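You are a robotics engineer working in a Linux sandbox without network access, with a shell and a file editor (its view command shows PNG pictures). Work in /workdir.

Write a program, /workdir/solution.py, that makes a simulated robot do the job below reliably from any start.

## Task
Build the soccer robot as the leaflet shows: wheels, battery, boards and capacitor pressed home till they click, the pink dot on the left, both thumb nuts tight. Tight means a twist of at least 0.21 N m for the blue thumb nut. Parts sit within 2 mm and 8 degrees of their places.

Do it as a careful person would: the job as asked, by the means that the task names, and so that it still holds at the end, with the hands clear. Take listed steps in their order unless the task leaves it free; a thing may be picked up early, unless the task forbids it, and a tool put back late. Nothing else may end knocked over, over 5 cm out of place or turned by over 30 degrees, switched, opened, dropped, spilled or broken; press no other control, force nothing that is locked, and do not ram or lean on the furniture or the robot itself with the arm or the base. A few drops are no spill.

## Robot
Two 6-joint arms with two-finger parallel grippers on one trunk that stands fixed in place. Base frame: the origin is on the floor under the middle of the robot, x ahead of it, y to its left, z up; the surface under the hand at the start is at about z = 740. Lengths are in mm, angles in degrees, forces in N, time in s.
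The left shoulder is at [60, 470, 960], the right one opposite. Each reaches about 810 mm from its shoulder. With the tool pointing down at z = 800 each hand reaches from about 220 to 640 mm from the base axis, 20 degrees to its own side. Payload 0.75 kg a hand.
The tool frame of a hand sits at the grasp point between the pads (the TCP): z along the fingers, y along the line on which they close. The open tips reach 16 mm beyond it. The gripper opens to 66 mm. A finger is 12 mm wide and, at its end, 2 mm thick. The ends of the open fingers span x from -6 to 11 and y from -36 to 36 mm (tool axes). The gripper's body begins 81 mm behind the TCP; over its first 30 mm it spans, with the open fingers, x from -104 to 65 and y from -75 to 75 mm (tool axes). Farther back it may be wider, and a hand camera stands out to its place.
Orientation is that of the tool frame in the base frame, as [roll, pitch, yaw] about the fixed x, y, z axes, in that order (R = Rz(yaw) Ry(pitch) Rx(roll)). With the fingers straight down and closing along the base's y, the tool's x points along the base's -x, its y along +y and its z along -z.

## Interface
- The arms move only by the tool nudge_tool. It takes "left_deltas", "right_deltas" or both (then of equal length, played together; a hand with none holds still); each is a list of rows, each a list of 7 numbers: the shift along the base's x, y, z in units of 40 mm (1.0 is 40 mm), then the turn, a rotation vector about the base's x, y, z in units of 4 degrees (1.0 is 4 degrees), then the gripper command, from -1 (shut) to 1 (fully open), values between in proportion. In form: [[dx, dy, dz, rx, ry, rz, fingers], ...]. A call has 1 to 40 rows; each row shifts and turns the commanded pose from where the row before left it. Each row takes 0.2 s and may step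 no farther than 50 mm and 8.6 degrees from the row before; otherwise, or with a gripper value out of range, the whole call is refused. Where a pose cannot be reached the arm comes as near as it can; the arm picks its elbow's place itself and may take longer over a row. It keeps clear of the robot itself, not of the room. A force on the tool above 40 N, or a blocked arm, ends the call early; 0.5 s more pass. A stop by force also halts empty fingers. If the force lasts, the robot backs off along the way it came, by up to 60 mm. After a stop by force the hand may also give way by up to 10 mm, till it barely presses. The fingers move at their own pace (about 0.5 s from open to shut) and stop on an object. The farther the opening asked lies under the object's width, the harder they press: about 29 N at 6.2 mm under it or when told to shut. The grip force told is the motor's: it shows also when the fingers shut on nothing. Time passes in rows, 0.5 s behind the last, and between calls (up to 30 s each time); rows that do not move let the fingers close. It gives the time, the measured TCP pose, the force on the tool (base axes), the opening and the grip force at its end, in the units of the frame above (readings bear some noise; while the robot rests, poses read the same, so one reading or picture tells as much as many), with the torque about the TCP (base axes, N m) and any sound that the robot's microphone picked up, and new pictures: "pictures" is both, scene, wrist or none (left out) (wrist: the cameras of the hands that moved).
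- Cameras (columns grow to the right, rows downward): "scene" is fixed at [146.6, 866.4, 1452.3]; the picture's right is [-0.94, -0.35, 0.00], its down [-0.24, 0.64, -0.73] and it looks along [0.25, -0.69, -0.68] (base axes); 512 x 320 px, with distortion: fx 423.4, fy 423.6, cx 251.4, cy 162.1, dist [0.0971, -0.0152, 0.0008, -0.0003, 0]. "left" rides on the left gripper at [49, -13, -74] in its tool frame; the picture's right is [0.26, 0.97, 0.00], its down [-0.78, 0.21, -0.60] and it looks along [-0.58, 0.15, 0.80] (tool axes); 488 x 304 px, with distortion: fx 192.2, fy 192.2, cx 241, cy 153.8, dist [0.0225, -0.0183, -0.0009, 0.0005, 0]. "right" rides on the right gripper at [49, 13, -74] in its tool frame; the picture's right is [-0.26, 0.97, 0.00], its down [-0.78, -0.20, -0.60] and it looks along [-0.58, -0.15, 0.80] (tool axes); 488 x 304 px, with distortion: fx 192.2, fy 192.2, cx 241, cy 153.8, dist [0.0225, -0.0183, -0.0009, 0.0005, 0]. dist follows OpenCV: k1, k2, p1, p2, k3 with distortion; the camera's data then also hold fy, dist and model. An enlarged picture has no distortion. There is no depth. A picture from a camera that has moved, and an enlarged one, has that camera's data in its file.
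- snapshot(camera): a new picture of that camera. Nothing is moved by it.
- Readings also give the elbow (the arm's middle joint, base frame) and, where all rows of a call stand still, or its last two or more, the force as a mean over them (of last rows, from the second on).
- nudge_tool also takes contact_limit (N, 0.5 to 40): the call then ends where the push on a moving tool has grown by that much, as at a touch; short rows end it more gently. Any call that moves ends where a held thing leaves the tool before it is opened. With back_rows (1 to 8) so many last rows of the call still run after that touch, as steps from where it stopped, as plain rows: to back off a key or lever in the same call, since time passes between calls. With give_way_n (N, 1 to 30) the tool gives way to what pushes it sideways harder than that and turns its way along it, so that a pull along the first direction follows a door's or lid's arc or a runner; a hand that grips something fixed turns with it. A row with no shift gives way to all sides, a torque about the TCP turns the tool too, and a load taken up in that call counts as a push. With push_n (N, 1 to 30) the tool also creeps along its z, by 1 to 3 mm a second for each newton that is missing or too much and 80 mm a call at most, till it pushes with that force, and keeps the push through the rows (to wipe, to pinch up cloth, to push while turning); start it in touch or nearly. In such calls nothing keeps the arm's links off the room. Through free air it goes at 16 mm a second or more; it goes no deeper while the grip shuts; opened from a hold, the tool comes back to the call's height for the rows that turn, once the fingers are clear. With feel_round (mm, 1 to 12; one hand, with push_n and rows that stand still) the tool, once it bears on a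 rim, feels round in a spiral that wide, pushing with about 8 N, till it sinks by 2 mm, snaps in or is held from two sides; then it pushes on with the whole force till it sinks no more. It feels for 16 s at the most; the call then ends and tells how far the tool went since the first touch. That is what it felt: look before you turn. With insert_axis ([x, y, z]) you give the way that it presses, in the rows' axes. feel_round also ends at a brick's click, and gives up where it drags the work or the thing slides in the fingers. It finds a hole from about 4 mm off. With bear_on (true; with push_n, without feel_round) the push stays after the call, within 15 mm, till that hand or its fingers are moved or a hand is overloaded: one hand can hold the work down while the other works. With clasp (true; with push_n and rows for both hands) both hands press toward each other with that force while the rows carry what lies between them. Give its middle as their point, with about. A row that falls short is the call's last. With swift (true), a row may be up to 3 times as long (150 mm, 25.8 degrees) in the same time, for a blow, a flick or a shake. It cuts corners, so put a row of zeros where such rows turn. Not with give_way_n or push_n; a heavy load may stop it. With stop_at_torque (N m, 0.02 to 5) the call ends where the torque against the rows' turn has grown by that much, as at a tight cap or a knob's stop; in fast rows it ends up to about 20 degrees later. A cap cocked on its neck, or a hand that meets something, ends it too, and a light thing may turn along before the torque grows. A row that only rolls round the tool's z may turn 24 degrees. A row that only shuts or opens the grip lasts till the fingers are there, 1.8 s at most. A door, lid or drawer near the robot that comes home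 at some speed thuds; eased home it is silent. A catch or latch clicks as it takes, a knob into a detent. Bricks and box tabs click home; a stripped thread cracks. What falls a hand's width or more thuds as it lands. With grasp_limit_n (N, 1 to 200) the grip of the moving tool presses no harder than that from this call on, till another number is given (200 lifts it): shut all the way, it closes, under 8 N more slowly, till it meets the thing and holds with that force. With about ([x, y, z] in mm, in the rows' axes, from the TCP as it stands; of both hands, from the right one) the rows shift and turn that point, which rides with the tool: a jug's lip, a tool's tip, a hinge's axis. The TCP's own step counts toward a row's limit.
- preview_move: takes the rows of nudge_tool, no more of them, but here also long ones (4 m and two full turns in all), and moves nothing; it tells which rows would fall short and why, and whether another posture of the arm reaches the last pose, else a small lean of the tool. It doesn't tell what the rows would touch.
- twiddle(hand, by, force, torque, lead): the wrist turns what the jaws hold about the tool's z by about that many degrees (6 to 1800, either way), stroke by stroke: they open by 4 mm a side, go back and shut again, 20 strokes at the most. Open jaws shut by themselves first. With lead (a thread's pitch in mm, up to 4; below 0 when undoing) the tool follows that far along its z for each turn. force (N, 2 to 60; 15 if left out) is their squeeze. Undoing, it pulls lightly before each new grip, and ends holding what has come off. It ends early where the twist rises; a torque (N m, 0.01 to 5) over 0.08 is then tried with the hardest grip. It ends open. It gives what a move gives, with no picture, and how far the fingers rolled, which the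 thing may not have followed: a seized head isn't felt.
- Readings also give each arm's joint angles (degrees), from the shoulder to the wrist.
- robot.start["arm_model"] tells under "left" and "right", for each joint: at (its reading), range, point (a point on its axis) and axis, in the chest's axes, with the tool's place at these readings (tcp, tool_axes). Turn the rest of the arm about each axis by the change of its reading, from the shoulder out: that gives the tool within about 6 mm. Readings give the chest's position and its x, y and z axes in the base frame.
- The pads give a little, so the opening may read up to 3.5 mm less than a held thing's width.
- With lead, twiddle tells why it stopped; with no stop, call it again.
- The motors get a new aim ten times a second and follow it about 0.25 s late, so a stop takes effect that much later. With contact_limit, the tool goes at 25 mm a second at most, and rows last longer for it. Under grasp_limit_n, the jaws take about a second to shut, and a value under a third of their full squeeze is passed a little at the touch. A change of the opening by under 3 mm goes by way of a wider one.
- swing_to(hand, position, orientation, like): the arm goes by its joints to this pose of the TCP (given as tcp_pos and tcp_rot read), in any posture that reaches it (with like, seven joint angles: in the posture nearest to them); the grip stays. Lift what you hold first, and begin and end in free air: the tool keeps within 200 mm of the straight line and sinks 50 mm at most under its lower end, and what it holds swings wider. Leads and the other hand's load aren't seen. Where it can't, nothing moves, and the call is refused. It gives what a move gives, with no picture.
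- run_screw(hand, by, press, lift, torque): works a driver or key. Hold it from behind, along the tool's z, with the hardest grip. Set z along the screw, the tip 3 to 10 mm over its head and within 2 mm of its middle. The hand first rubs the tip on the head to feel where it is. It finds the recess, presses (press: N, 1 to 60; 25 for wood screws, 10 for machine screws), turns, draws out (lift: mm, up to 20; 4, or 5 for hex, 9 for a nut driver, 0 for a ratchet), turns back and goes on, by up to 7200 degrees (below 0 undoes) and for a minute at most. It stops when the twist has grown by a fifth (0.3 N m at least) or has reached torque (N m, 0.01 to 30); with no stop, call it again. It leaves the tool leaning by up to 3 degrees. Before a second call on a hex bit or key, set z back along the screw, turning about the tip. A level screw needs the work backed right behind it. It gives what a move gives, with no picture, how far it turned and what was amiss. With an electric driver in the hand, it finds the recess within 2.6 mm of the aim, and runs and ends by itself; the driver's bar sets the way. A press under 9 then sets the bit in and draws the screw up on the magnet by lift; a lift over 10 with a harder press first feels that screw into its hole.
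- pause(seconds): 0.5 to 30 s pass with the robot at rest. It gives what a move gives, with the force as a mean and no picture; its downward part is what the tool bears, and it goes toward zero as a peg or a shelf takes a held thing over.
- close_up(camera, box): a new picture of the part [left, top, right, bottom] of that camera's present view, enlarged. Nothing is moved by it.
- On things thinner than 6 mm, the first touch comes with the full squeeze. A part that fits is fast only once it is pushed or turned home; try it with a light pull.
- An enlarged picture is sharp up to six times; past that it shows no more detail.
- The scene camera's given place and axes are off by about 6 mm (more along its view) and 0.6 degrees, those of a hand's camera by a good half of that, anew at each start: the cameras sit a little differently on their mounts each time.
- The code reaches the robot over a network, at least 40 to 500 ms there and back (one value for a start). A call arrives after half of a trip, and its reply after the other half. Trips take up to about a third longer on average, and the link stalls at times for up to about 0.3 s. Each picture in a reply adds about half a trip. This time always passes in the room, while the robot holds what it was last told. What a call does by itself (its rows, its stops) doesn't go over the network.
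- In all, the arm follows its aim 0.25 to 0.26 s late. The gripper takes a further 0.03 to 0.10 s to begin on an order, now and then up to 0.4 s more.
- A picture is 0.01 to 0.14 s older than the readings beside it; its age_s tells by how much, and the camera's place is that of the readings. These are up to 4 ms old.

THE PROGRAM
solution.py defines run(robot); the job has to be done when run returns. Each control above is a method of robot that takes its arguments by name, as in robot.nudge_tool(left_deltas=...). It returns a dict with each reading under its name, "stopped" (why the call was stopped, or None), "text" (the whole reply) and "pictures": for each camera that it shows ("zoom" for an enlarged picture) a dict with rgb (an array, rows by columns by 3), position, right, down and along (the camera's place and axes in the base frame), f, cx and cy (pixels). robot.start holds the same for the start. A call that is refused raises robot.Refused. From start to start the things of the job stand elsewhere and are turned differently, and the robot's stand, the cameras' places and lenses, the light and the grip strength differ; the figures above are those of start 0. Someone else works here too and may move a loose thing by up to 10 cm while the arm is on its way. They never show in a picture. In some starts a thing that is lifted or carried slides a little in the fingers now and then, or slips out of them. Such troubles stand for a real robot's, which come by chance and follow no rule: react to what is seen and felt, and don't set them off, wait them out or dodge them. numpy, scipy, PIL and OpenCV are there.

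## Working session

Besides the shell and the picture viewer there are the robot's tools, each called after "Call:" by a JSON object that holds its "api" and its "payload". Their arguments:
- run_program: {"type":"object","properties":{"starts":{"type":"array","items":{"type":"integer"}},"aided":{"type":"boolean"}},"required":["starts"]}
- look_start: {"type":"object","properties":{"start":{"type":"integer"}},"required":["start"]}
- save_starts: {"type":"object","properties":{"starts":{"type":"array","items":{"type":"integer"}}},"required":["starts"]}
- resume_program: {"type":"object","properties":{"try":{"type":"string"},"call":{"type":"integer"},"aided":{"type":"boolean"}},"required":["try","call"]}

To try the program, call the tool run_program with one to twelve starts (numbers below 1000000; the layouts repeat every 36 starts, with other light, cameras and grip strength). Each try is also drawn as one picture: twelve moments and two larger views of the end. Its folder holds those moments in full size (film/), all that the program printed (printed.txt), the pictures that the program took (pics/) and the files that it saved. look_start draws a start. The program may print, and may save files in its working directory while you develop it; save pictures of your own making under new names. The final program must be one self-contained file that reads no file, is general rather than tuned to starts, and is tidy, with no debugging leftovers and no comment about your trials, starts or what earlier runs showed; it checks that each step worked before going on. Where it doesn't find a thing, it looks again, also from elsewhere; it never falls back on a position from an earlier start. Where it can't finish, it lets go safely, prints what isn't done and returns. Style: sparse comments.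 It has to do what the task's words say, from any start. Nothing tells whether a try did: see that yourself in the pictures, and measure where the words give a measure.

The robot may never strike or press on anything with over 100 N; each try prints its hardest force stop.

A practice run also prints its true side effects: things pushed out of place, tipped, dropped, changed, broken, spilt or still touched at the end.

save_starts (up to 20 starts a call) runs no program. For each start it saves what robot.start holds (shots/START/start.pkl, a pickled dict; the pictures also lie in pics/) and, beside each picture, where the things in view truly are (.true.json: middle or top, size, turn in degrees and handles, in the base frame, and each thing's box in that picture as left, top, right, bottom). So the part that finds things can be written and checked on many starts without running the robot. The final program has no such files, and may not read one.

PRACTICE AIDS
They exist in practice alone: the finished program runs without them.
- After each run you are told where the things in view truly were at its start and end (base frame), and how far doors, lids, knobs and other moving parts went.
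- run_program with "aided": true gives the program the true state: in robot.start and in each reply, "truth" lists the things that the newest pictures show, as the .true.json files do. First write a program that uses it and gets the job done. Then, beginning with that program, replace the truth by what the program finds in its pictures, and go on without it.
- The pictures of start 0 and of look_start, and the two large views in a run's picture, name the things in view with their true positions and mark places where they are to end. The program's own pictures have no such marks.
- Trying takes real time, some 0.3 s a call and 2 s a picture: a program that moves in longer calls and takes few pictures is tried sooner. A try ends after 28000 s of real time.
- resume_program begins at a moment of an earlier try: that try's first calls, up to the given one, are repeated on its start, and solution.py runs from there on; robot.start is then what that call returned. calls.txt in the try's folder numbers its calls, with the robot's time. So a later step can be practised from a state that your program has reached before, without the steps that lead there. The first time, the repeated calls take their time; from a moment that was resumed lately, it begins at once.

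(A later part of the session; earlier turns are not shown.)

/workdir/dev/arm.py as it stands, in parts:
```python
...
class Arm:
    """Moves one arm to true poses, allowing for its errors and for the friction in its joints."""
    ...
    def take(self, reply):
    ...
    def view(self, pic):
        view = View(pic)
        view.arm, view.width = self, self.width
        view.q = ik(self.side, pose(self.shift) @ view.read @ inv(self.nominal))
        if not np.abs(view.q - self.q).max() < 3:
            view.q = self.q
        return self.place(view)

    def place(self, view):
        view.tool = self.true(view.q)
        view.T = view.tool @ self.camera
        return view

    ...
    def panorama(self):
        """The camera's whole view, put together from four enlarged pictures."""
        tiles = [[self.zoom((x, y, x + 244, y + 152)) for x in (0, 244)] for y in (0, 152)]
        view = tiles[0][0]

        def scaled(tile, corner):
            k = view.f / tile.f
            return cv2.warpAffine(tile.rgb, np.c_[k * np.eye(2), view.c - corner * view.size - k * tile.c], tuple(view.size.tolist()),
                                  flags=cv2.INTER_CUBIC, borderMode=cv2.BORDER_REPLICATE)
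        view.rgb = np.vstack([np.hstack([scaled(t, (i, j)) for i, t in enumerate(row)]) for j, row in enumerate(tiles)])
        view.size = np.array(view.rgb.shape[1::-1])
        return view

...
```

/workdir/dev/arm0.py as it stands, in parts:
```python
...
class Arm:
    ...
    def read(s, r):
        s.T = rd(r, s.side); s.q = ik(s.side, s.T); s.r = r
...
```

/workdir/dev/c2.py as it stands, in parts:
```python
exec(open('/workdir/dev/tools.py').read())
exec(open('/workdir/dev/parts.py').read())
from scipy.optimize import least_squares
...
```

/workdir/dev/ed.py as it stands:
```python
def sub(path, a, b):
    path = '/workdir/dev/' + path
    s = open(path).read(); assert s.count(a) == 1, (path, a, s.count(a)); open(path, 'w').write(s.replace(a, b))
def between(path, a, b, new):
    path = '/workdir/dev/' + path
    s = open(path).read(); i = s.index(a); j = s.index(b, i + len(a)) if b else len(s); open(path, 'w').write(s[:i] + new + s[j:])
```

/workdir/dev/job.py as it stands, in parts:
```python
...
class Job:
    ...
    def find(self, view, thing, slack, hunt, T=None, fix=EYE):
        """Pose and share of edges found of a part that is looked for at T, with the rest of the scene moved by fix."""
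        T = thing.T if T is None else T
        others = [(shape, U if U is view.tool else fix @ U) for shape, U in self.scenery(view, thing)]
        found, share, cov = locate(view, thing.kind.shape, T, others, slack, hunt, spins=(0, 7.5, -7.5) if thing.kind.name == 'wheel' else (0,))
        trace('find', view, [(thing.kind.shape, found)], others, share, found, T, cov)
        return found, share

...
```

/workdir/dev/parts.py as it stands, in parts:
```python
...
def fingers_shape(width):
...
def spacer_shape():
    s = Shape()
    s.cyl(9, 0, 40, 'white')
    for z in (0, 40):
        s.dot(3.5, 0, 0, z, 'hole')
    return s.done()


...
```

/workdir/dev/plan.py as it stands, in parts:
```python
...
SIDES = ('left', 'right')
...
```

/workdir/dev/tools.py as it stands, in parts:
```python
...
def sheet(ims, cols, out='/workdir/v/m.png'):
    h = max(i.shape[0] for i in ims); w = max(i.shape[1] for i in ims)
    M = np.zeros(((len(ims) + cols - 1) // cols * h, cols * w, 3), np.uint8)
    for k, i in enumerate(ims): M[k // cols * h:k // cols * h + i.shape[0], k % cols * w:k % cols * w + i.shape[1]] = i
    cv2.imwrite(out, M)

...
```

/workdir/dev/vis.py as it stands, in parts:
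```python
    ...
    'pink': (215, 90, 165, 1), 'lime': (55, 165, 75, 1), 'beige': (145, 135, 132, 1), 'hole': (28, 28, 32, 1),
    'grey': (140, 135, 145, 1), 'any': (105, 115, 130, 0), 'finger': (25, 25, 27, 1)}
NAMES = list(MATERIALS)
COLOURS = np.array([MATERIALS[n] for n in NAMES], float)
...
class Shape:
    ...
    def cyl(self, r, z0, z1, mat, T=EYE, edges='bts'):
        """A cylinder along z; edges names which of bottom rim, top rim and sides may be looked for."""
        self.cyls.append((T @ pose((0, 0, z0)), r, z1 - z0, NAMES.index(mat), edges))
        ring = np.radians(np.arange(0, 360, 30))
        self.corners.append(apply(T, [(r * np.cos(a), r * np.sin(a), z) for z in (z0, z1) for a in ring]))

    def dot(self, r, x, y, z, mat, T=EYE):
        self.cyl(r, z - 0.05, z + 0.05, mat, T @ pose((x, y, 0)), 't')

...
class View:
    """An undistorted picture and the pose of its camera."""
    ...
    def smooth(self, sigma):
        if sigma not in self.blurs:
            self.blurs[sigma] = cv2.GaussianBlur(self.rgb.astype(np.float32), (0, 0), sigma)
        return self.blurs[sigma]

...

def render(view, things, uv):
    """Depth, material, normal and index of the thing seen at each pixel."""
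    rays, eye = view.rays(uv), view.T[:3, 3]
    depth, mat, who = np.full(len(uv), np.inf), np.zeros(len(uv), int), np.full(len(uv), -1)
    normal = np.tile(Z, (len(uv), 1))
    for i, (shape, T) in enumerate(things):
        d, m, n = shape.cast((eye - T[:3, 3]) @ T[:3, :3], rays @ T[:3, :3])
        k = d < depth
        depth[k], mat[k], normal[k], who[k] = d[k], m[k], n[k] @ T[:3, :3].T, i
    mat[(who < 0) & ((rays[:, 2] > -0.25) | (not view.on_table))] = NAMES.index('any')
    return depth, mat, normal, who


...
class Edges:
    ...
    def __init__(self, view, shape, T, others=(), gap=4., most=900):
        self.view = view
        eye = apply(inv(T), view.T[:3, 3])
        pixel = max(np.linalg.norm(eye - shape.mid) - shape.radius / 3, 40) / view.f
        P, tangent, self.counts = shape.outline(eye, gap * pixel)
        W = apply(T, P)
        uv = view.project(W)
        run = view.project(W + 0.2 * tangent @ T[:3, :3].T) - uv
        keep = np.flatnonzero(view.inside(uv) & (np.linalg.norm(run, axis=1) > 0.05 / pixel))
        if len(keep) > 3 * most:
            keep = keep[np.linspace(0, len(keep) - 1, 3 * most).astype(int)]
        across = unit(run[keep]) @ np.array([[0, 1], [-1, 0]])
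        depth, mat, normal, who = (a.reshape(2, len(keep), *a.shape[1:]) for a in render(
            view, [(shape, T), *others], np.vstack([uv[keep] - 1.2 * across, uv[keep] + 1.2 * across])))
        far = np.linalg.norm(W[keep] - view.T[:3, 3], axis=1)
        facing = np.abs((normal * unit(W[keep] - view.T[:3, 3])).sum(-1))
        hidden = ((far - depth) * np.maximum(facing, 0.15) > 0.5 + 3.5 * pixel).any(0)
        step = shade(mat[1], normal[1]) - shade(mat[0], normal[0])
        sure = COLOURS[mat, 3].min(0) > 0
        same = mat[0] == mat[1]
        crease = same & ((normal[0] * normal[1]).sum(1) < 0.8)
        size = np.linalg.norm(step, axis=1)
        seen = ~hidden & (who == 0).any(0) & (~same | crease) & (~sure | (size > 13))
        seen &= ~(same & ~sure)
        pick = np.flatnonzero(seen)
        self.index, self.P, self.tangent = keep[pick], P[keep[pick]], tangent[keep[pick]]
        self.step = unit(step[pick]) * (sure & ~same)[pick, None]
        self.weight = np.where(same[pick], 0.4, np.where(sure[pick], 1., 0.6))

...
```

Call:
{"api": "run_program", "payload": {"starts": [1,2,3,4,5,6,7,8,9,10]}}

```text
start 1: the program ran to its end; ended at 152 s after 110 calls; force stops 0; side effects: none; picture: runs/030_start1/film.png
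truly, at the start (base frame, mm): gear motor middle [505.0, 156.0, 774.0], turned -176.0 degrees; gear motor middle [332.0, 356.0, 774.0], turned 5.0 degrees; gear motor middle [566.0, 224.0, 774.0], turned 70.0 degrees; gear motor middle [332.0, 168.0, 774.0], turned 88.0 degrees; kicker solenoid middle [718.0, 388.0, 752.0], turned 66.0 degrees; green circuit deck middle [562.0, -245.0, 762.0], turned 93.0 degrees; black marker bar middle [365.0, -215.0, 756.0], turned -90.0 degrees; white spacer middle [314.0, 232.0, 760.0], turned -145.0 degrees; white spacer middle [372.0, -331.0, 760.0], turned 128.0 degrees; yellow robot wheel middle [401.0, 188.0, 748.0], turned 153.0 degrees; yellow robot wheel middle [402.0, 278.0, 748.0], turned -103.0 degrees; yellow robot wheel middle [400.0, 398.0, 748.0], turned 91.0 degrees; yellow robot wheel middle [627.0, 330.0, 748.0], turned -33.0 degrees; orange battery middle [553.0, -407.0, 753.0], turned -152.0 degrees; red driver board middle [444.0, -153.0, 768.0], turned -90.0 degrees; blue control board middle [444.0, -229.0, 768.0], turned -90.0 degrees
truly, at the end (base frame, mm): gear motor middle [505.0, 156.0, 774.0], turned -176.0 degrees; gear motor middle [332.0, 356.0, 774.0], turned 5.0 degrees; gear motor middle [566.0, 224.0, 774.0], turned 70.0 degrees; gear motor middle [332.0, 168.0, 774.0], turned 88.0 degrees; kicker solenoid middle [718.0, 388.0, 752.0], turned 66.0 degrees; green circuit deck middle [562.0, -245.0, 762.0], turned 93.0 degrees; black marker bar middle [365.0, -215.0, 756.0], turned -90.0 degrees; white spacer middle [314.0, 232.0, 760.0], turned -145.0 degrees; white spacer middle [372.0, -331.0, 760.0], turned 128.0 degrees; yellow robot wheel middle [401.0, 188.0, 748.0], turned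 153.0 degrees; yellow robot wheel middle [402.0, 278.0, 748.0], turned -103.0 degrees; yellow robot wheel middle [400.0, 398.0, 748.0], turned 91.0 degrees; yellow robot wheel middle [627.0, 330.0, 748.0], turned -33.0 degrees; orange battery middle [553.0, -407.0, 753.0], turned -152.0 degrees; red driver board middle [444.0, -153.0, 768.0], turned -90.0 degrees; blue control board middle [444.0, -229.0, 768.0], turned -90.0 degrees
151.4 10 [ 2.7  4.7 -0.4]

start 2: the program ran to its end; ended at 151 s after 110 calls; force stops 0; side effects: none; picture: runs/030_start2/film.png
truly, at the start (base frame, mm): gear motor middle [518.0, 162.0, 774.0], turned 53.0 degrees; gear motor middle [595.0, 144.0, 774.0], turned 154.0 degrees; gear motor middle [274.0, 104.0, 774.0], turned -96.0 degrees; gear motor middle [274.0, -160.0, 774.0], turned -103.0 degrees; kicker solenoid middle [619.0, 392.0, 752.0], turned -87.0 degrees; green circuit deck middle [533.0, -285.0, 766.0], turned -90.0 degrees; black marker bar middle [314.0, -315.0, 756.0], turned -91.0 degrees; white spacer middle [331.0, -169.0, 760.0], turned -121.0 degrees; white spacer middle [584.0, -63.0, 760.0], turned 129.0 degrees; yellow robot wheel middle [363.0, 109.0, 748.0], turned -85.0 degrees; yellow robot wheel middle [313.0, 190.0, 748.0], turned -15.0 degrees; yellow robot wheel middle [343.0, 281.0, 748.0], turned 164.0 degrees; yellow robot wheel middle [597.0, 259.0, 748.0], turned -93.0 degrees; orange battery middle [555.0, -439.0, 753.0], turned 28.0 degrees; red driver board middle [394.0, -253.0, 768.0], turned -90.0 degrees; blue control board middle [394.0, -329.0, 768.0], turned -90.0 degrees
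truly, at the end (base frame, mm): gear motor middle [518.0, 162.0, 774.0], turned 53.0 degrees; gear motor middle [595.0, 144.0, 774.0], turned 154.0 degrees; gear motor middle [274.0, 104.0, 774.0], turned -96.0 degrees; gear motor middle [274.0, -160.0, 774.0], turned -103.0 degrees; kicker solenoid middle [619.0, 392.0, 752.0], turned -87.0 degrees; green circuit deck middle [533.0, -285.0, 766.0], turned -90.0 degrees; black marker bar middle [314.0, -315.0, 756.0], turned -91.0 degrees; white spacer middle [331.0, -169.0, 760.0], turned -121.0 degrees; white spacer middle [584.0, -63.0, 760.0], turned 129.0 degrees; yellow robot wheel middle [363.0, 109.0, 748.0], turned -85.0 degrees; yellow robot wheel middle [313.0, 190.0, 748.0], turned -15.0 degrees; yellow robot wheel middle [343.0, 281.0, 748.0], turned 164.0 degrees; yellow robot wheel middle [597.0, 259.0, 748.0], turned -93.0 degrees; orange battery middle [555.0, -439.0, 753.0], turned 28.0 degrees; red driver board middle [394.0, -253.0, 768.0], turned -90.0 degrees; blue control board middle [394.0, -329.0, 768.0], turned -90.0 degrees
151.3 10 [-4.  -2.9  0. ]

start 3: the program ran to its end; ended at 155 s after 110 calls; force stops 0; side effects: none; picture: runs/030_start3/film.png
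truly, at the start (base frame, mm): gear motor middle [319.0, 413.0, 774.0], turned -17.0 degrees; gear motor middle [296.0, 338.0, 774.0], turned 38.0 degrees; gear motor middle [632.0, 25.0, 774.0], turned 142.0 degrees; gear motor middle [670.0, 337.0, 774.0], turned 121.0 degrees; kicker solenoid middle [568.0, 257.0, 752.0], turned -9.0 degrees; green circuit deck middle [575.0, -198.0, 766.0], turned 21.0 degrees; black marker bar middle [357.0, -212.0, 756.0], turned -92.0 degrees; white spacer middle [612.0, 194.0, 760.0], turned 29.0 degrees; white spacer middle [310.0, 180.0, 760.0], turned -149.0 degrees; yellow robot wheel middle [390.0, 211.0, 748.0], turned -56.0 degrees; yellow robot wheel middle [392.0, 327.0, 748.0], turned -1.0 degrees; yellow robot wheel middle [405.0, 439.0, 748.0], turned -124.0 degrees; yellow robot wheel middle [613.0, 418.0, 748.0], turned -112.0 degrees; orange battery middle [588.0, -419.0, 753.0], turned 34.0 degrees; red driver board middle [444.0, -153.0, 768.0], turned -90.0 degrees; blue control board middle [444.0, -229.0, 768.0], turned -90.0 degrees
truly, at the end (base frame, mm): gear motor middle [319.0, 413.0, 774.0], turned -17.0 degrees; gear motor middle [296.0, 338.0, 774.0], turned 38.0 degrees; gear motor middle [632.0, 25.0, 774.0], turned 142.0 degrees; gear motor middle [670.0, 337.0, 774.0], turned 121.0 degrees; green circuit deck middle [575.0, -198.0, 766.0], turned 21.0 degrees; black marker bar middle [357.0, -212.0, 756.0], turned -92.0 degrees; white spacer middle [310.0, 180.0, 760.0], turned -149.0 degrees; yellow robot wheel middle [390.0, 211.0, 748.0], turned -56.0 degrees; yellow robot wheel middle [392.0, 327.0, 748.0], turned -1.0 degrees; yellow robot wheel middle [405.0, 439.0, 748.0],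 turned -124.0 degrees; yellow robot wheel middle [613.0, 418.0, 748.0], turned -112.0 degrees; orange battery middle [588.0, -419.0, 753.0], turned 34.0 degrees; red driver board middle [444.0, -153.0, 768.0], turned -90.0 degrees; blue control board middle [444.0, -229.0, 768.0], turned -90.0 degrees; black capacitor middle [437.0, -315.0, 766.0], turned -164.0 degrees; blue thumb nut middle [420.0, -63.0, 747.0], turned 48.0 degrees
154.4 10 [-3.2 -0.1 -0.1]

start 4: the program ran to its end; ended at 143 s after 110 calls; force stops 0; side effects: none; picture: runs/030_start4/film.png
truly, at the start (base frame, mm): gear motor middle [516.0, 333.0, 774.0], turned -102.0 degrees; gear motor middle [698.0, 276.0, 774.0], turned -18.0 degrees; gear motor middle [514.0, 493.0, 774.0], turned 149.0 degrees; kicker solenoid middle [423.0, 172.0, 753.0], turned 118.0 degrees; green circuit deck middle [499.0, -188.0, 766.0], turned -177.0 degrees; black marker bar middle [310.0, -218.0, 756.0], turned -87.0 degrees; white spacer middle [290.0, 72.0, 760.0], turned -111.0 degrees; white spacer middle [525.0, 173.0, 760.0], turned 50.0 degrees; yellow robot wheel middle [289.0, 202.0, 748.0], turned 29.0 degrees; yellow robot wheel middle [350.0, 288.0, 748.0], turned -93.0 degrees; yellow robot wheel middle [309.0, 364.0, 748.0], turned 175.0 degrees; yellow robot wheel middle [356.0, 497.0, 748.0], turned -70.0 degrees; orange battery middle [546.0, -372.0, 753.0], turned 118.0 degrees; red driver board middle [394.0, -153.0, 768.0], turned -90.0 degrees; blue control board middle [394.0, -229.0, 768.0], turned -90.0 degrees; black capacitor middle [368.0, -281.0, 762.0], turned -42.0 degrees
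truly, at the end (base frame, mm): gear motor middle [607.0, 97.0, 774.0], turned -83.0 degrees; gear motor middle [516.0, 333.0, 774.0], turned -102.0 degrees; gear motor middle [698.0, 276.0, 774.0], turned -18.0 degrees; gear motor middle [514.0, 493.0, 774.0], turned 149.0 degrees; kicker solenoid middle [423.0, 172.0, 753.0], turned 118.0 degrees; green circuit deck middle [499.0, -188.0, 766.0], turned -177.0 degrees; black marker bar middle [310.0, -218.0, 756.0], turned -87.0 degrees; white spacer middle [290.0, 72.0, 760.0], turned -111.0 degrees; white spacer middle [525.0, 173.0, 760.0], turned 50.0 degrees; yellow robot wheel middle [289.0, 202.0, 748.0], turned 29.0 degrees; yellow robot wheel middle [350.0, 288.0, 748.0], turned -93.0 degrees; yellow robot wheel middle [309.0, 364.0, 748.0], turned 175.0 degrees; yellow robot wheel middle [356.0, 497.0, 748.0], turned -70.0 degrees; orange battery middle [546.0, -372.0, 753.0], turned 118.0 degrees; red driver board middle [394.0, -153.0, 768.0], turned -90.0 degrees; blue control board middle [394.0, -229.0, 768.0], turned -90.0 degrees
143.3 10 [ 1.   5.1 -0.3]

start 5: the program ran to its end; ended at 187 s after 110 calls; force stops 0; side effects: none; picture: runs/030_start5/film.png
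truly, at the start (base frame, mm): gear motor middle [696.0, 320.0, 774.0], turned 61.0 degrees; gear motor middle [591.0, 398.0, 774.0], turned 168.0 degrees; gear motor middle [478.0, 419.0, 774.0], turned 38.0 degrees; gear motor middle [365.0, 214.0, 774.0], turned -177.0 degrees; kicker solenoid middle [684.0, 177.0, 752.0], turned -6.0 degrees; green circuit deck middle [633.0, -135.0, 766.0], turned -90.0 degrees; black marker bar middle [408.0, -162.0, 756.0], turned -92.0 degrees; white spacer middle [587.0, 216.0, 760.0], turned -158.0 degrees; white spacer middle [448.0, -19.0, 760.0], turned 6.0 degrees; yellow robot wheel middle [422.0, 255.0, 748.0], turned -88.0 degrees; yellow robot wheel middle [397.0, 401.0, 748.0], turned 38.0 degrees; yellow robot wheel middle [415.0, 528.0, 748.0], turned -126.0 degrees; yellow robot wheel middle [613.0, 468.0, 748.0], turned -159.0 degrees; orange battery middle [641.0, -319.0, 753.0], turned -88.0 degrees; red driver board middle [494.0, -103.0, 768.0], turned -90.0 degrees; blue control board middle [494.0, -179.0, 768.0], turned -90.0 degrees
truly, at the end (base frame, mm): gear motor middle [696.0, 320.0, 774.0], turned 61.0 degrees; gear motor middle [591.0, 398.0, 774.0], turned 168.0 degrees; gear motor middle [478.0, 419.0, 774.0], turned 38.0 degrees; gear motor middle [365.0, 214.0, 774.0], turned -177.0 degrees; kicker solenoid middle [684.0, 177.0, 752.0], turned -6.0 degrees; green circuit deck middle [633.0, -135.0, 766.0], turned -90.0 degrees; black marker bar middle [408.0, -162.0, 756.0], turned -92.0 degrees; white spacer middle [587.0, 216.0, 760.0], turned -158.0 degrees; white spacer middle [448.0, -19.0, 760.0], turned 6.0 degrees; yellow robot wheel middle [422.0, 255.0, 748.0], turned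 -88.0 degrees; yellow robot wheel middle [397.0, 401.0, 748.0], turned 38.0 degrees; yellow robot wheel middle [415.0, 528.0, 748.0], turned -126.0 degrees; yellow robot wheel middle [613.0, 468.0, 748.0], turned -159.0 degrees; orange battery middle [641.0, -319.0, 753.0], turned -88.0 degrees; red driver board middle [494.0, -103.0, 768.0], turned -90.0 degrees; blue control board middle [494.0, -179.0, 768.0], turned -90.0 degrees
186.7 10 [ 3.9  4.9 -0. ]

start 6: the program ran to its end; ended at 176 s after 110 calls; force stops 0; side effects: none; picture: runs/030_start6/film.png
truly, at the start (base frame, mm): gear motor middle [375.0, 383.0, 774.0], turned -51.0 degrees; gear motor middle [641.0, 508.0, 774.0], turned 171.0 degrees; gear motor middle [348.0, 275.0, 774.0], turned 35.0 degrees; gear motor middle [689.0, 397.0, 774.0], turned 153.0 degrees; kicker solenoid middle [625.0, 252.0, 752.0], turned -97.0 degrees; green circuit deck middle [653.0, -219.0, 766.0], turned -163.0 degrees; black marker bar middle [415.0, -215.0, 756.0], turned -90.0 degrees; white spacer middle [431.0, -85.0, 760.0], turned -14.0 degrees; white spacer middle [536.0, -86.0, 760.0], turned -155.0 degrees; yellow robot wheel middle [383.0, 198.0, 748.0], turned 120.0 degrees; yellow robot wheel middle [441.0, 287.0, 748.0], turned -94.0 degrees; yellow robot wheel middle [498.0, 533.0, 748.0], turned -155.0 degrees; yellow robot wheel middle [602.0, 367.0, 748.0], turned 101.0 degrees; orange battery middle [708.0, -433.0, 753.0], turned 84.0 degrees; red driver board middle [494.0, -153.0, 768.0], turned -90.0 degrees; blue control board middle [494.0, -229.0, 768.0], turned -90.0 degrees
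truly, at the end (base frame, mm): gear motor middle [375.0, 383.0, 774.0], turned -51.0 degrees; gear motor middle [641.0, 508.0, 774.0], turned 171.0 degrees; gear motor middle [348.0, 275.0, 774.0], turned 35.0 degrees; gear motor middle [689.0, 397.0, 774.0], turned 153.0 degrees; kicker solenoid middle [625.0, 252.0, 752.0], turned -97.0 degrees; green circuit deck middle [653.0, -219.0, 766.0], turned -163.0 degrees; black marker bar middle [415.0, -215.0, 756.0], turned -90.0 degrees; white spacer middle [431.0, -85.0, 760.0], turned -14.0 degrees; white spacer middle [536.0, -86.0, 760.0], turned -155.0 degrees; yellow robot wheel middle [383.0, 198.0, 748.0], turned 120.0 degrees; yellow robot wheel middle [441.0, 287.0, 748.0], turned -94.0 degrees; yellow robot wheel middle [498.0, 533.0, 748.0], turned -155.0 degrees; yellow robot wheel middle [602.0, 367.0, 748.0], turned 101.0 degrees; orange battery middle [708.0, -433.0, 753.0], turned 84.0 degrees; red driver board middle [494.0, -153.0, 768.0], turned -90.0 degrees; blue control board middle [494.0, -229.0, 768.0], turned -90.0 degrees
175.1 10 [-4.8  0.8  0. ]

start 7: the program ran to its end; ended at 149 s after 110 calls; force stops 0; side effects: none; picture: runs/030_start7/film.png
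truly, at the start (base frame, mm): gear motor middle [320.0, 156.0, 774.0], turned -171.0 degrees; gear motor middle [547.0, 389.0, 752.0], turned 94.0 degrees; gear motor middle [705.0, 266.0, 774.0], turned -88.0 degrees; gear motor middle [592.0, 208.0, 774.0], turned -148.0 degrees; kicker solenoid middle [650.0, 105.0, 752.0], turned 56.0 degrees; green circuit deck middle [618.0, -177.0, 765.0], turned 176.0 degrees; black marker bar middle [365.0, -215.0, 756.0], turned -90.0 degrees; white spacer middle [576.0, 364.0, 760.0], turned -110.0 degrees; white spacer middle [354.0, 13.0, 760.0], turned 23.0 degrees; yellow robot wheel middle [404.0, 186.0, 748.0], turned -60.0 degrees; yellow robot wheel middle [371.0, 319.0, 748.0], turned 118.0 degrees; yellow robot wheel middle [406.0, 479.0, 748.0], turned 74.0 degrees; yellow robot wheel middle [592.0, 295.0, 748.0], turned 156.0 degrees; orange battery middle [566.0, -321.0, 753.0], turned 11.0 degrees; red driver board middle [444.0, -153.0, 768.0], turned -90.0 degrees; blue control board middle [444.0, -229.0, 768.0], turned -90.0 degrees
truly, at the end (base frame, mm): gear motor middle [320.0, 156.0, 774.0], turned -171.0 degrees; gear motor middle [547.0, 389.0, 752.0], turned 94.0 degrees; gear motor middle [705.0, 266.0, 774.0], turned -88.0 degrees; gear motor middle [592.0, 208.0, 774.0], turned -148.0 degrees; kicker solenoid middle [650.0, 105.0, 752.0], turned 56.0 degrees; green circuit deck middle [618.0, -177.0, 765.0], turned 176.0 degrees; black marker bar middle [365.0, -215.0, 756.0], turned -90.0 degrees; white spacer middle [576.0, 364.0, 760.0], turned -110.0 degrees; white spacer middle [354.0, 13.0, 760.0], turned 23.0 degrees; yellow robot wheel middle [404.0, 186.0, 748.0], turned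 -60.0 degrees; yellow robot wheel middle [371.0, 319.0, 748.0], turned 118.0 degrees; yellow robot wheel middle [406.0, 479.0, 748.0], turned 74.0 degrees; yellow robot wheel middle [592.0, 295.0, 748.0], turned 156.0 degrees; orange battery middle [566.0, -321.0, 753.0], turned 11.0 degrees; red driver board middle [444.0, -153.0, 768.0], turned -90.0 degrees; blue control board middle [444.0, -229.0, 768.0], turned -90.0 degrees
148.6 10 [1.8 5.3 0. ]

start 8: the program ran to its end; ended at 181 s after 111 calls; force stops 0; side effects: none; picture: runs/030_start8/film.png
truly, at the start (base frame, mm): gear motor middle [401.0, 314.0, 774.0], turned 83.0 degrees; gear motor middle [625.0, 269.0, 774.0], turned 176.0 degrees; gear motor middle [580.0, -114.0, 774.0], turned 113.0 degrees; gear motor middle [290.0, -164.0, 774.0], turned 34.0 degrees; kicker solenoid middle [336.0, 345.0, 752.0], turned 112.0 degrees; green circuit deck middle [532.0, -297.0, 765.0], turned -176.0 degrees; black marker bar middle [307.0, -363.0, 756.0], turned -95.0 degrees; white spacer middle [333.0, 283.0, 760.0], turned -101.0 degrees; white spacer middle [305.0, -113.0, 760.0], turned 31.0 degrees; yellow robot wheel middle [286.0, 95.0, 748.0], turned 48.0 degrees; yellow robot wheel middle [377.0, 128.0, 748.0], turned -84.0 degrees; yellow robot wheel middle [272.0, 204.0, 748.0], turned 164.0 degrees; yellow robot wheel middle [535.0, 234.0, 748.0], turned -168.0 degrees; orange battery middle [589.0, -459.0, 753.0], turned -91.0 degrees; red driver board middle [394.0, -303.0, 768.0], turned -90.0 degrees; blue control board middle [394.0, -379.0, 768.0], turned -90.0 degrees
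truly, at the end (base frame, mm): gear motor middle [401.0, 314.0, 774.0], turned 83.0 degrees; gear motor middle [625.0, 269.0, 774.0], turned 176.0 degrees; gear motor middle [580.0, -114.0, 774.0], turned 113.0 degrees; gear motor middle [290.0, -164.0, 774.0], turned 34.0 degrees; kicker solenoid middle [336.0, 345.0, 752.0], turned 112.0 degrees; green circuit deck middle [532.0, -297.0, 765.0], turned -176.0 degrees; black marker bar middle [307.0, -363.0, 756.0], turned -95.0 degrees; white spacer middle [333.0, 283.0, 760.0], turned -101.0 degrees; white spacer middle [305.0, -113.0, 760.0], turned 31.0 degrees; yellow robot wheel middle [286.0, 95.0, 748.0], turned 48.0 degrees; yellow robot wheel middle [377.0, 128.0, 748.0], turned -84.0 degrees; yellow robot wheel middle [272.0, 204.0, 748.0], turned 164.0 degrees; yellow robot wheel middle [535.0, 234.0, 748.0], turned -168.0 degrees; orange battery middle [589.0, -459.0, 753.0], turned -91.0 degrees; red driver board middle [394.0, -303.0, 768.0], turned -90.0 degrees; blue control board middle [394.0, -379.0, 768.0], turned -90.0 degrees
180.2 10 [ 1.1 -0.4  0.1]

start 9: the program ran to its end; ended at 179 s after 110 calls; force stops 0; side effects: none; picture: runs/030_start9/film.png
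truly, at the start (base frame, mm): gear motor middle [482.0, 208.0, 774.0], turned -83.0 degrees; gear motor middle [487.0, 438.0, 774.0], turned -107.0 degrees; gear motor middle [583.0, 140.0, 774.0], turned 165.0 degrees; gear motor middle [573.0, 13.0, 774.0], turned 175.0 degrees; kicker solenoid middle [565.0, -44.0, 752.0], turned 86.0 degrees; green circuit deck middle [534.0, -184.0, 764.0], turned -77.0 degrees; black marker bar middle [315.0, -165.0, 756.0], turned -90.0 degrees; white spacer middle [374.0, 386.0, 760.0], turned 169.0 degrees; white spacer middle [377.0, -32.0, 760.0], turned 61.0 degrees; yellow robot wheel middle [293.0, 214.0, 748.0], turned -74.0 degrees; yellow robot wheel middle [294.0, 354.0, 748.0], turned -10.0 degrees; yellow robot wheel middle [310.0, 491.0, 748.0], turned 13.0 degrees; yellow robot wheel middle [683.0, 372.0, 748.0], turned 15.0 degrees; orange battery middle [581.0, -350.0, 753.0], turned -144.0 degrees; red driver board middle [394.0, -103.0, 768.0], turned -90.0 degrees; blue control board middle [394.0, -179.0, 768.0], turned -90.0 degrees
truly, at the end (base frame, mm): gear motor middle [482.0, 208.0, 774.0], turned -83.0 degrees; gear motor middle [487.0, 438.0, 774.0], turned -107.0 degrees; gear motor middle [583.0, 140.0, 774.0], turned 165.0 degrees; gear motor middle [573.0, 13.0, 774.0], turned 175.0 degrees; kicker solenoid middle [565.0, -44.0, 752.0], turned 86.0 degrees; green circuit deck middle [534.0, -184.0, 764.0], turned -77.0 degrees; black marker bar middle [315.0, -165.0, 756.0], turned -90.0 degrees; white spacer middle [374.0, 386.0, 760.0], turned 169.0 degrees; white spacer middle [377.0, -32.0, 760.0], turned 61.0 degrees; yellow robot wheel middle [293.0, 214.0, 748.0], turned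 -74.0 degrees; yellow robot wheel middle [294.0, 354.0, 748.0], turned -10.0 degrees; yellow robot wheel middle [310.0, 491.0, 748.0], turned 13.0 degrees; yellow robot wheel middle [683.0, 372.0, 748.0], turned 15.0 degrees; orange battery middle [581.0, -350.0, 753.0], turned -144.0 degrees; red driver board middle [394.0, -103.0, 768.0], turned -90.0 degrees; blue control board middle [394.0, -179.0, 768.0], turned -90.0 degrees
178.0 10 [ 8.4  0.9 -0.1]

start 10: the program ran to its end; ended at 171 s after 110 calls; force stops 0; side effects: none; picture: runs/030_start10/film.png
truly, at the start (base frame, mm): gear motor middle [309.0, 412.0, 774.0], turned 118.0 degrees; gear motor middle [687.0, 364.0, 774.0], turned 58.0 degrees; gear motor middle [628.0, -18.0, 774.0], turned 27.0 degrees; gear motor middle [484.0, 388.0, 774.0], turned 62.0 degrees; kicker solenoid middle [594.0, 139.0, 752.0], turned 61.0 degrees; green circuit deck middle [549.0, -206.0, 766.0], turned -93.0 degrees; black marker bar middle [315.0, -265.0, 756.0], turned -90.0 degrees; white spacer middle [492.0, 201.0, 760.0], turned -123.0 degrees; white spacer middle [513.0, 109.0, 760.0], turned -8.0 degrees; yellow robot wheel middle [318.0, 179.0, 748.0], turned 75.0 degrees; yellow robot wheel middle [308.0, 263.0, 748.0], turned 11.0 degrees; yellow robot wheel middle [304.0, 341.0, 748.0], turned -81.0 degrees; yellow robot wheel middle [584.0, 340.0, 748.0], turned -2.0 degrees; orange battery middle [615.0, -384.0, 753.0], turned 173.0 degrees; red driver board middle [394.0, -203.0, 768.0], turned -90.0 degrees; blue control board middle [394.0, -279.0, 768.0], turned -90.0 degrees
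truly, at the end (base frame, mm): gear motor middle [309.0, 412.0, 774.0], turned 118.0 degrees; gear motor middle [687.0, 364.0, 774.0], turned 58.0 degrees; gear motor middle [628.0, -18.0, 774.0], turned 27.0 degrees; gear motor middle [484.0, 388.0, 774.0], turned 62.0 degrees; kicker solenoid middle [594.0, 139.0, 752.0], turned 61.0 degrees; green circuit deck middle [549.0, -206.0, 766.0], turned -93.0 degrees; black marker bar middle [315.0, -265.0, 756.0], turned -90.0 degrees; white spacer middle [492.0, 201.0, 760.0], turned -123.0 degrees; white spacer middle [513.0, 109.0, 760.0], turned -8.0 degrees; yellow robot wheel middle [318.0, 179.0, 748.0], turned 75.0 degrees; yellow robot wheel middle [308.0, 263.0, 748.0], turned 11.0 degrees; yellow robot wheel middle [304.0, 341.0, 748.0], turned -81.0 degrees; yellow robot wheel middle [584.0, 340.0, 748.0], turned -2.0 degrees; orange battery middle [615.0, -384.0, 753.0], turned 173.0 degrees; red driver board middle [394.0, -203.0, 768.0], turned -90.0 degrees; blue control board middle [394.0, -279.0, 768.0], turned -90.0 degrees
170.1 10 [-0.5 -4.3 -0.1]
```

```bash
cd /workdir; cat > dev/sv.py <<'E'
exec(open('/workdir/dev/tools.py').read())
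import os
if os.path.exists('/workdir/dev/find.py'): exec(compile(open('/workdir/dev/find.py').read(), '/workdir/dev/find.py', 'exec'))
def load(n, calibrated=True, run='030'):
    d = pickle.load(open(f'/workdir/runs/{run}_start{n}/views.pkl', 'rb')); s = pickle.load(open(f'/workdir/runs/{run}_start{n}/s{d["n"]:04d}.pkl', 'rb'))
    A = {}
    for side in SIDES:
        a = A[side] = Arm.__new__(Arm); vars(a).update(s['arms'][side]); a.held = None
        if not calibrated: a.errors = 0 * a.errors; a.mount = a.nominal
    views = []
    for r in d['views']:
        v = View(dict(rgb=cv2.imdecode(r['rgb'], 1), f=r['f'], cx=r['c'][0], cy=r['c'][1], right=X, down=Y, along=Z, position=0 * X))
        v.arm, v.q, v.width = A[r['side']], r['q'], r['width']; views.append(v.arm.place(v))
    return views, s['things'][0][1]['T']
E
cat > dev/x.py <<'E'
exec(open('dev/sv.py').read())
V, C = load(4)
sheet([cv2.resize(v.rgb[..., ::-1], None, fx=.5, fy=.5, interpolation=cv2.INTER_AREA) for v in V], 3)
E
./py dev/x.py
```

```text
(no output)
```

View /workdir/v/m.png

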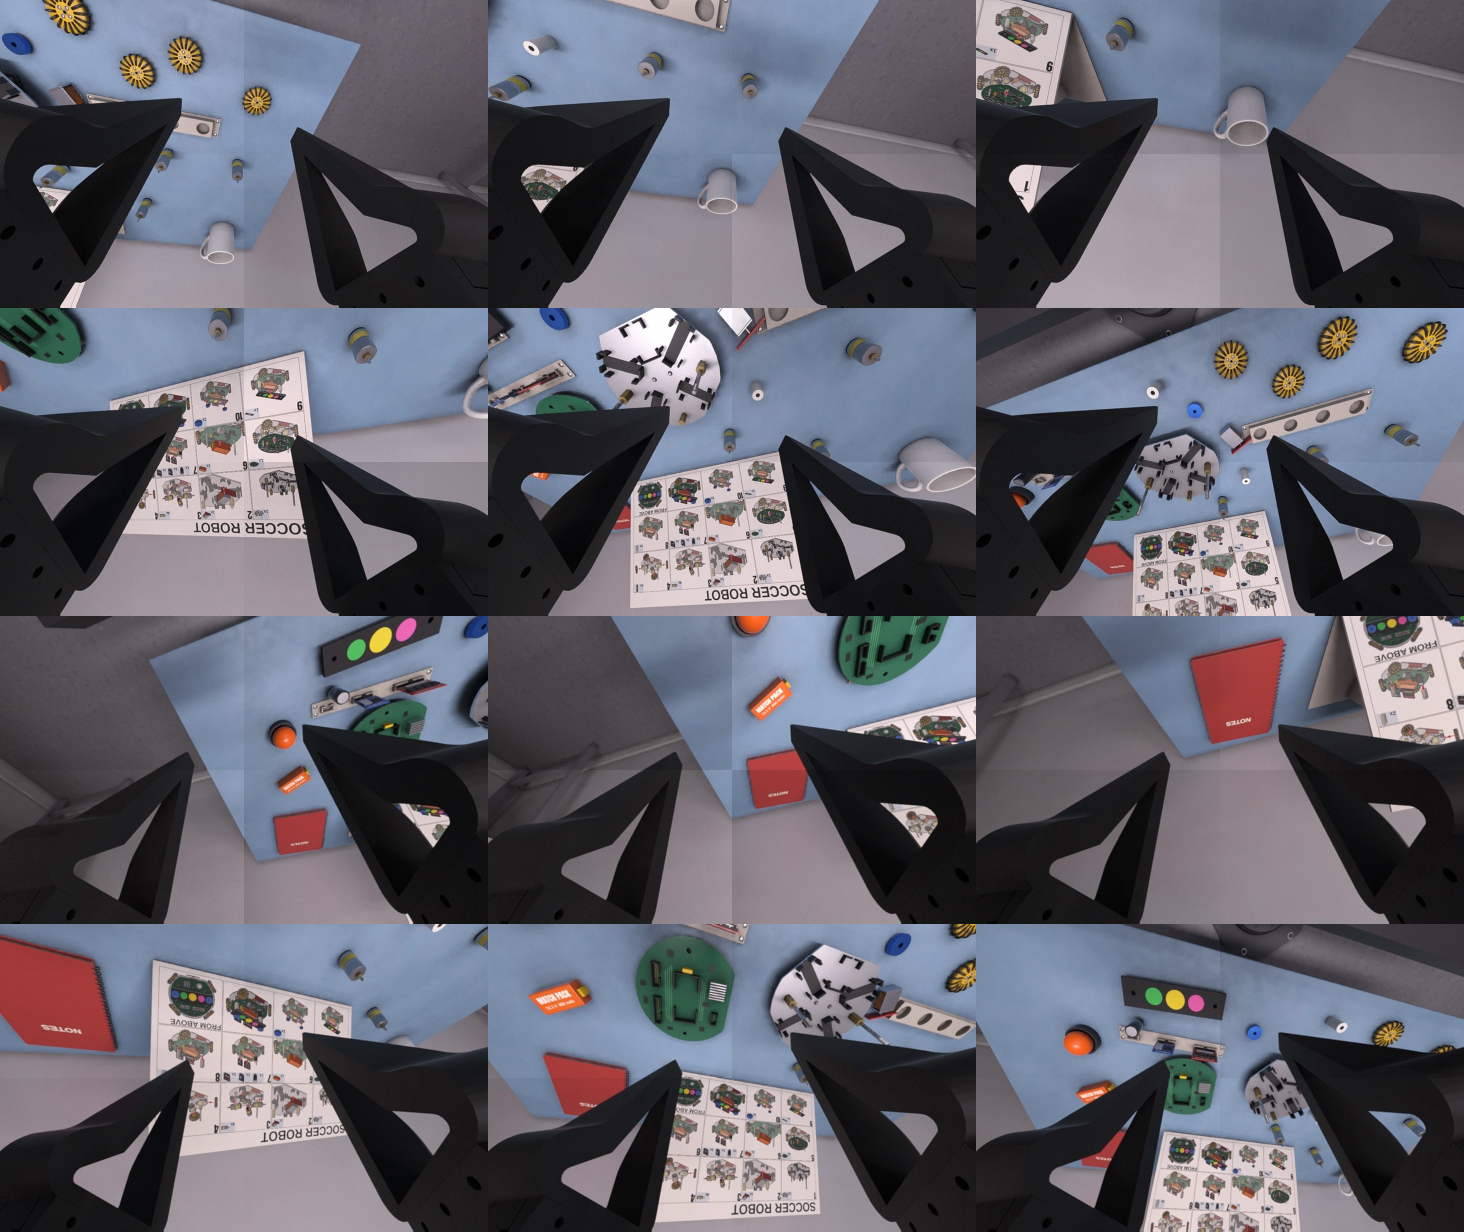

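```bash
cd /workdir; cat > dev/x.py <<'E'
exec(open('dev/ed.py').read())
sub('vis.py', "'grey': (140, 135, 145, 1), 'any'", "'grey': (140, 135, 145, 1), 'nylon': (140, 140, 150, 0), 'any'")
sub('vis.py', "sure = COLOURS[mat, 3].min(0) > 0\n", "sure = ((COLOURS[mat, 3] > 0) & ((facing > 0.25) | (who != 0) | (COLOURS[mat, :3].max(-1) < 60))).all(0)\n")
sub('parts.py', """    s.cyl(9, 0, 40, 'white')
    for z in (0, 40):
        s.dot(3.5, 0, 0, z, 'hole')
""", """    s.cyl(9, 0.1, 39.9, 'nylon', edges='s')
    for z, out in ((0, -1), (40, 1)):
        s.dot(9, 0, 0, z - 0.1 * out, 'white')
        s.dot(3.5, 0, 0, z, 'hole')
""")
between('arm.py', '''        view.rgb = np.vstack([np.hstack([scaled''', '''        view.size = ''', '''        view.rgb = joined(*(joined(*(scaled(t, (i, j)) for i, t in enumerate(row)), 1) for j, row in enumerate(tiles)), 0).clip(0, 255).astype(np.uint8)
''')
sub('vis.py', '''def render(view''', '''def joined(a, b, axis):
    """Two neighbouring pictures as one, with their exposures evened out along the seam."""
    last, first = a.take((-2, -1), axis).sum((axis, 2)) + 9., b.take((0, 1), axis).sum((axis, 2)) + 9.
    gain = np.sqrt(np.median((last / first)[last >= np.median(last)]))
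    return np.concatenate([a / gain, b * gain], axis)


def render(view''')
sub('sv.py', '''        v = View(dict(rgb=cv2.imdecode(r['rgb'], 1),''', '''        im = cv2.imdecode(r['rgb'], 1)
        if run == '030': im = joined(joined(im[:304, :488], im[:304, 488:], 1), joined(im[304:, :488], im[304:, 488:], 1), 0).clip(0, 255).astype(np.uint8)
        v = View(dict(rgb=im,''')
E
./py dev/x.py; cat > dev/find.py <<'E'


# ---------------------------------------------------------------- finding things in wide pictures

TINTS = ('other', 'table', 'yellow', 'orange', 'red', 'green', 'blue', 'pink', 'pale', 'dark', 'finger')


def tints(view):
    """The rough colour of each pixel, judged beside the colour of the table."""
    if not hasattr(view, 'tint'):
        uv = np.mgrid[:view.size[1], :view.size[0]][::-1].transpose(1, 2, 0)
        fingers = np.isfinite(render(view, [(fingers_shape(round(view.width, 1)), view.tool)], uv[::4, ::4].reshape(-1, 2))[0])
        fingers = cv2.dilate(cv2.resize(fingers.reshape(uv[::4, ::4].shape[:2]).astype(np.uint8), view.size), np.ones((13, 13))) > 0
        rgb = view.smooth(1.) + 4
        r, g, b = np.log(rgb).transpose(2, 0, 1)
        bluish = (b - r > 0.2) & (b - r < 0.9) & (g - r > 0.08) & (g > 3.9) & ~fingers
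        table = np.median(rgb[bluish], 0) if bluish.mean() > 0.01 else COLOURS[0, :3]
        view.rgb, view.blurs = (view.rgb * (COLOURS[0, :3] / table)).clip(0, 255).astype(np.uint8), {}
        r, g, b = np.log(view.smooth(1.) + 8).transpose(2, 0, 1)
        rules = {'table': (np.abs(b - r - 0.38) < 0.17) & (np.abs(g - r - 0.17) < 0.1) & (g > 4.1) & (g < 5.2),
                 'yellow': (g - b > 0.2) & (r - g > -0.12) & (r - g < 0.42) & (r > 4),
                 'orange': (r - g >= 0.42) & (g - b > 0.2), 'red': (r - g > 0.4) & (np.abs(g - b) <= 0.2) & (r - b > 0.35),
                 'green': (g - r > 0.25) & (g - b > 0.05), 'blue': (b - r > 0.62) & (b - g > 0.3),
                 'pink': (r - g > 0.35) & (b - g > 0.25), 'pale': (r > 5.05) & (np.abs(b - r) < 0.2) & (np.abs(g - r) < 0.15),
                 'dark': np.maximum(r, b) < 4.1, 'finger': fingers}
        view.tint = np.zeros(r.shape, np.uint8)
        for name in ('dark', *(n for n in rules if n != 'dark')):
            view.tint[rules[name]] = TINTS.index(name)
    return view.tint
E
cat > dev/x.py <<'E'
exec(open('dev/sv.py').read())
pal = np.array([(90,90,90),(200,160,120),(0,255,255),(0,128,255),(0,0,200),(0,160,0),(255,0,0),(255,0,255),(255,255,255),(0,0,0),(60,30,60)], np.uint8)
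ims=[]
for n,k in ((4,5),(4,11),(7,4),(7,10),(8,0),(2,6)):
    V, C = load(n); t0=time.time(); t = tints(V[k]); print(time.time()-t0)
    ims += [V[k].rgb[:360, 100:876, ::-1], pal[t][:360, 100:876]]
sheet([cv2.resize(i, None, fx=.8, fy=.8, interpolation=cv2.INTER_AREA) for i in ims], 2)
E
./py dev/x.py
```

```text
0.12940120697021484
0.11914968490600586
0.11964058876037598
0.1244196891784668
0.09282064437866211
0.09051108360290527
```

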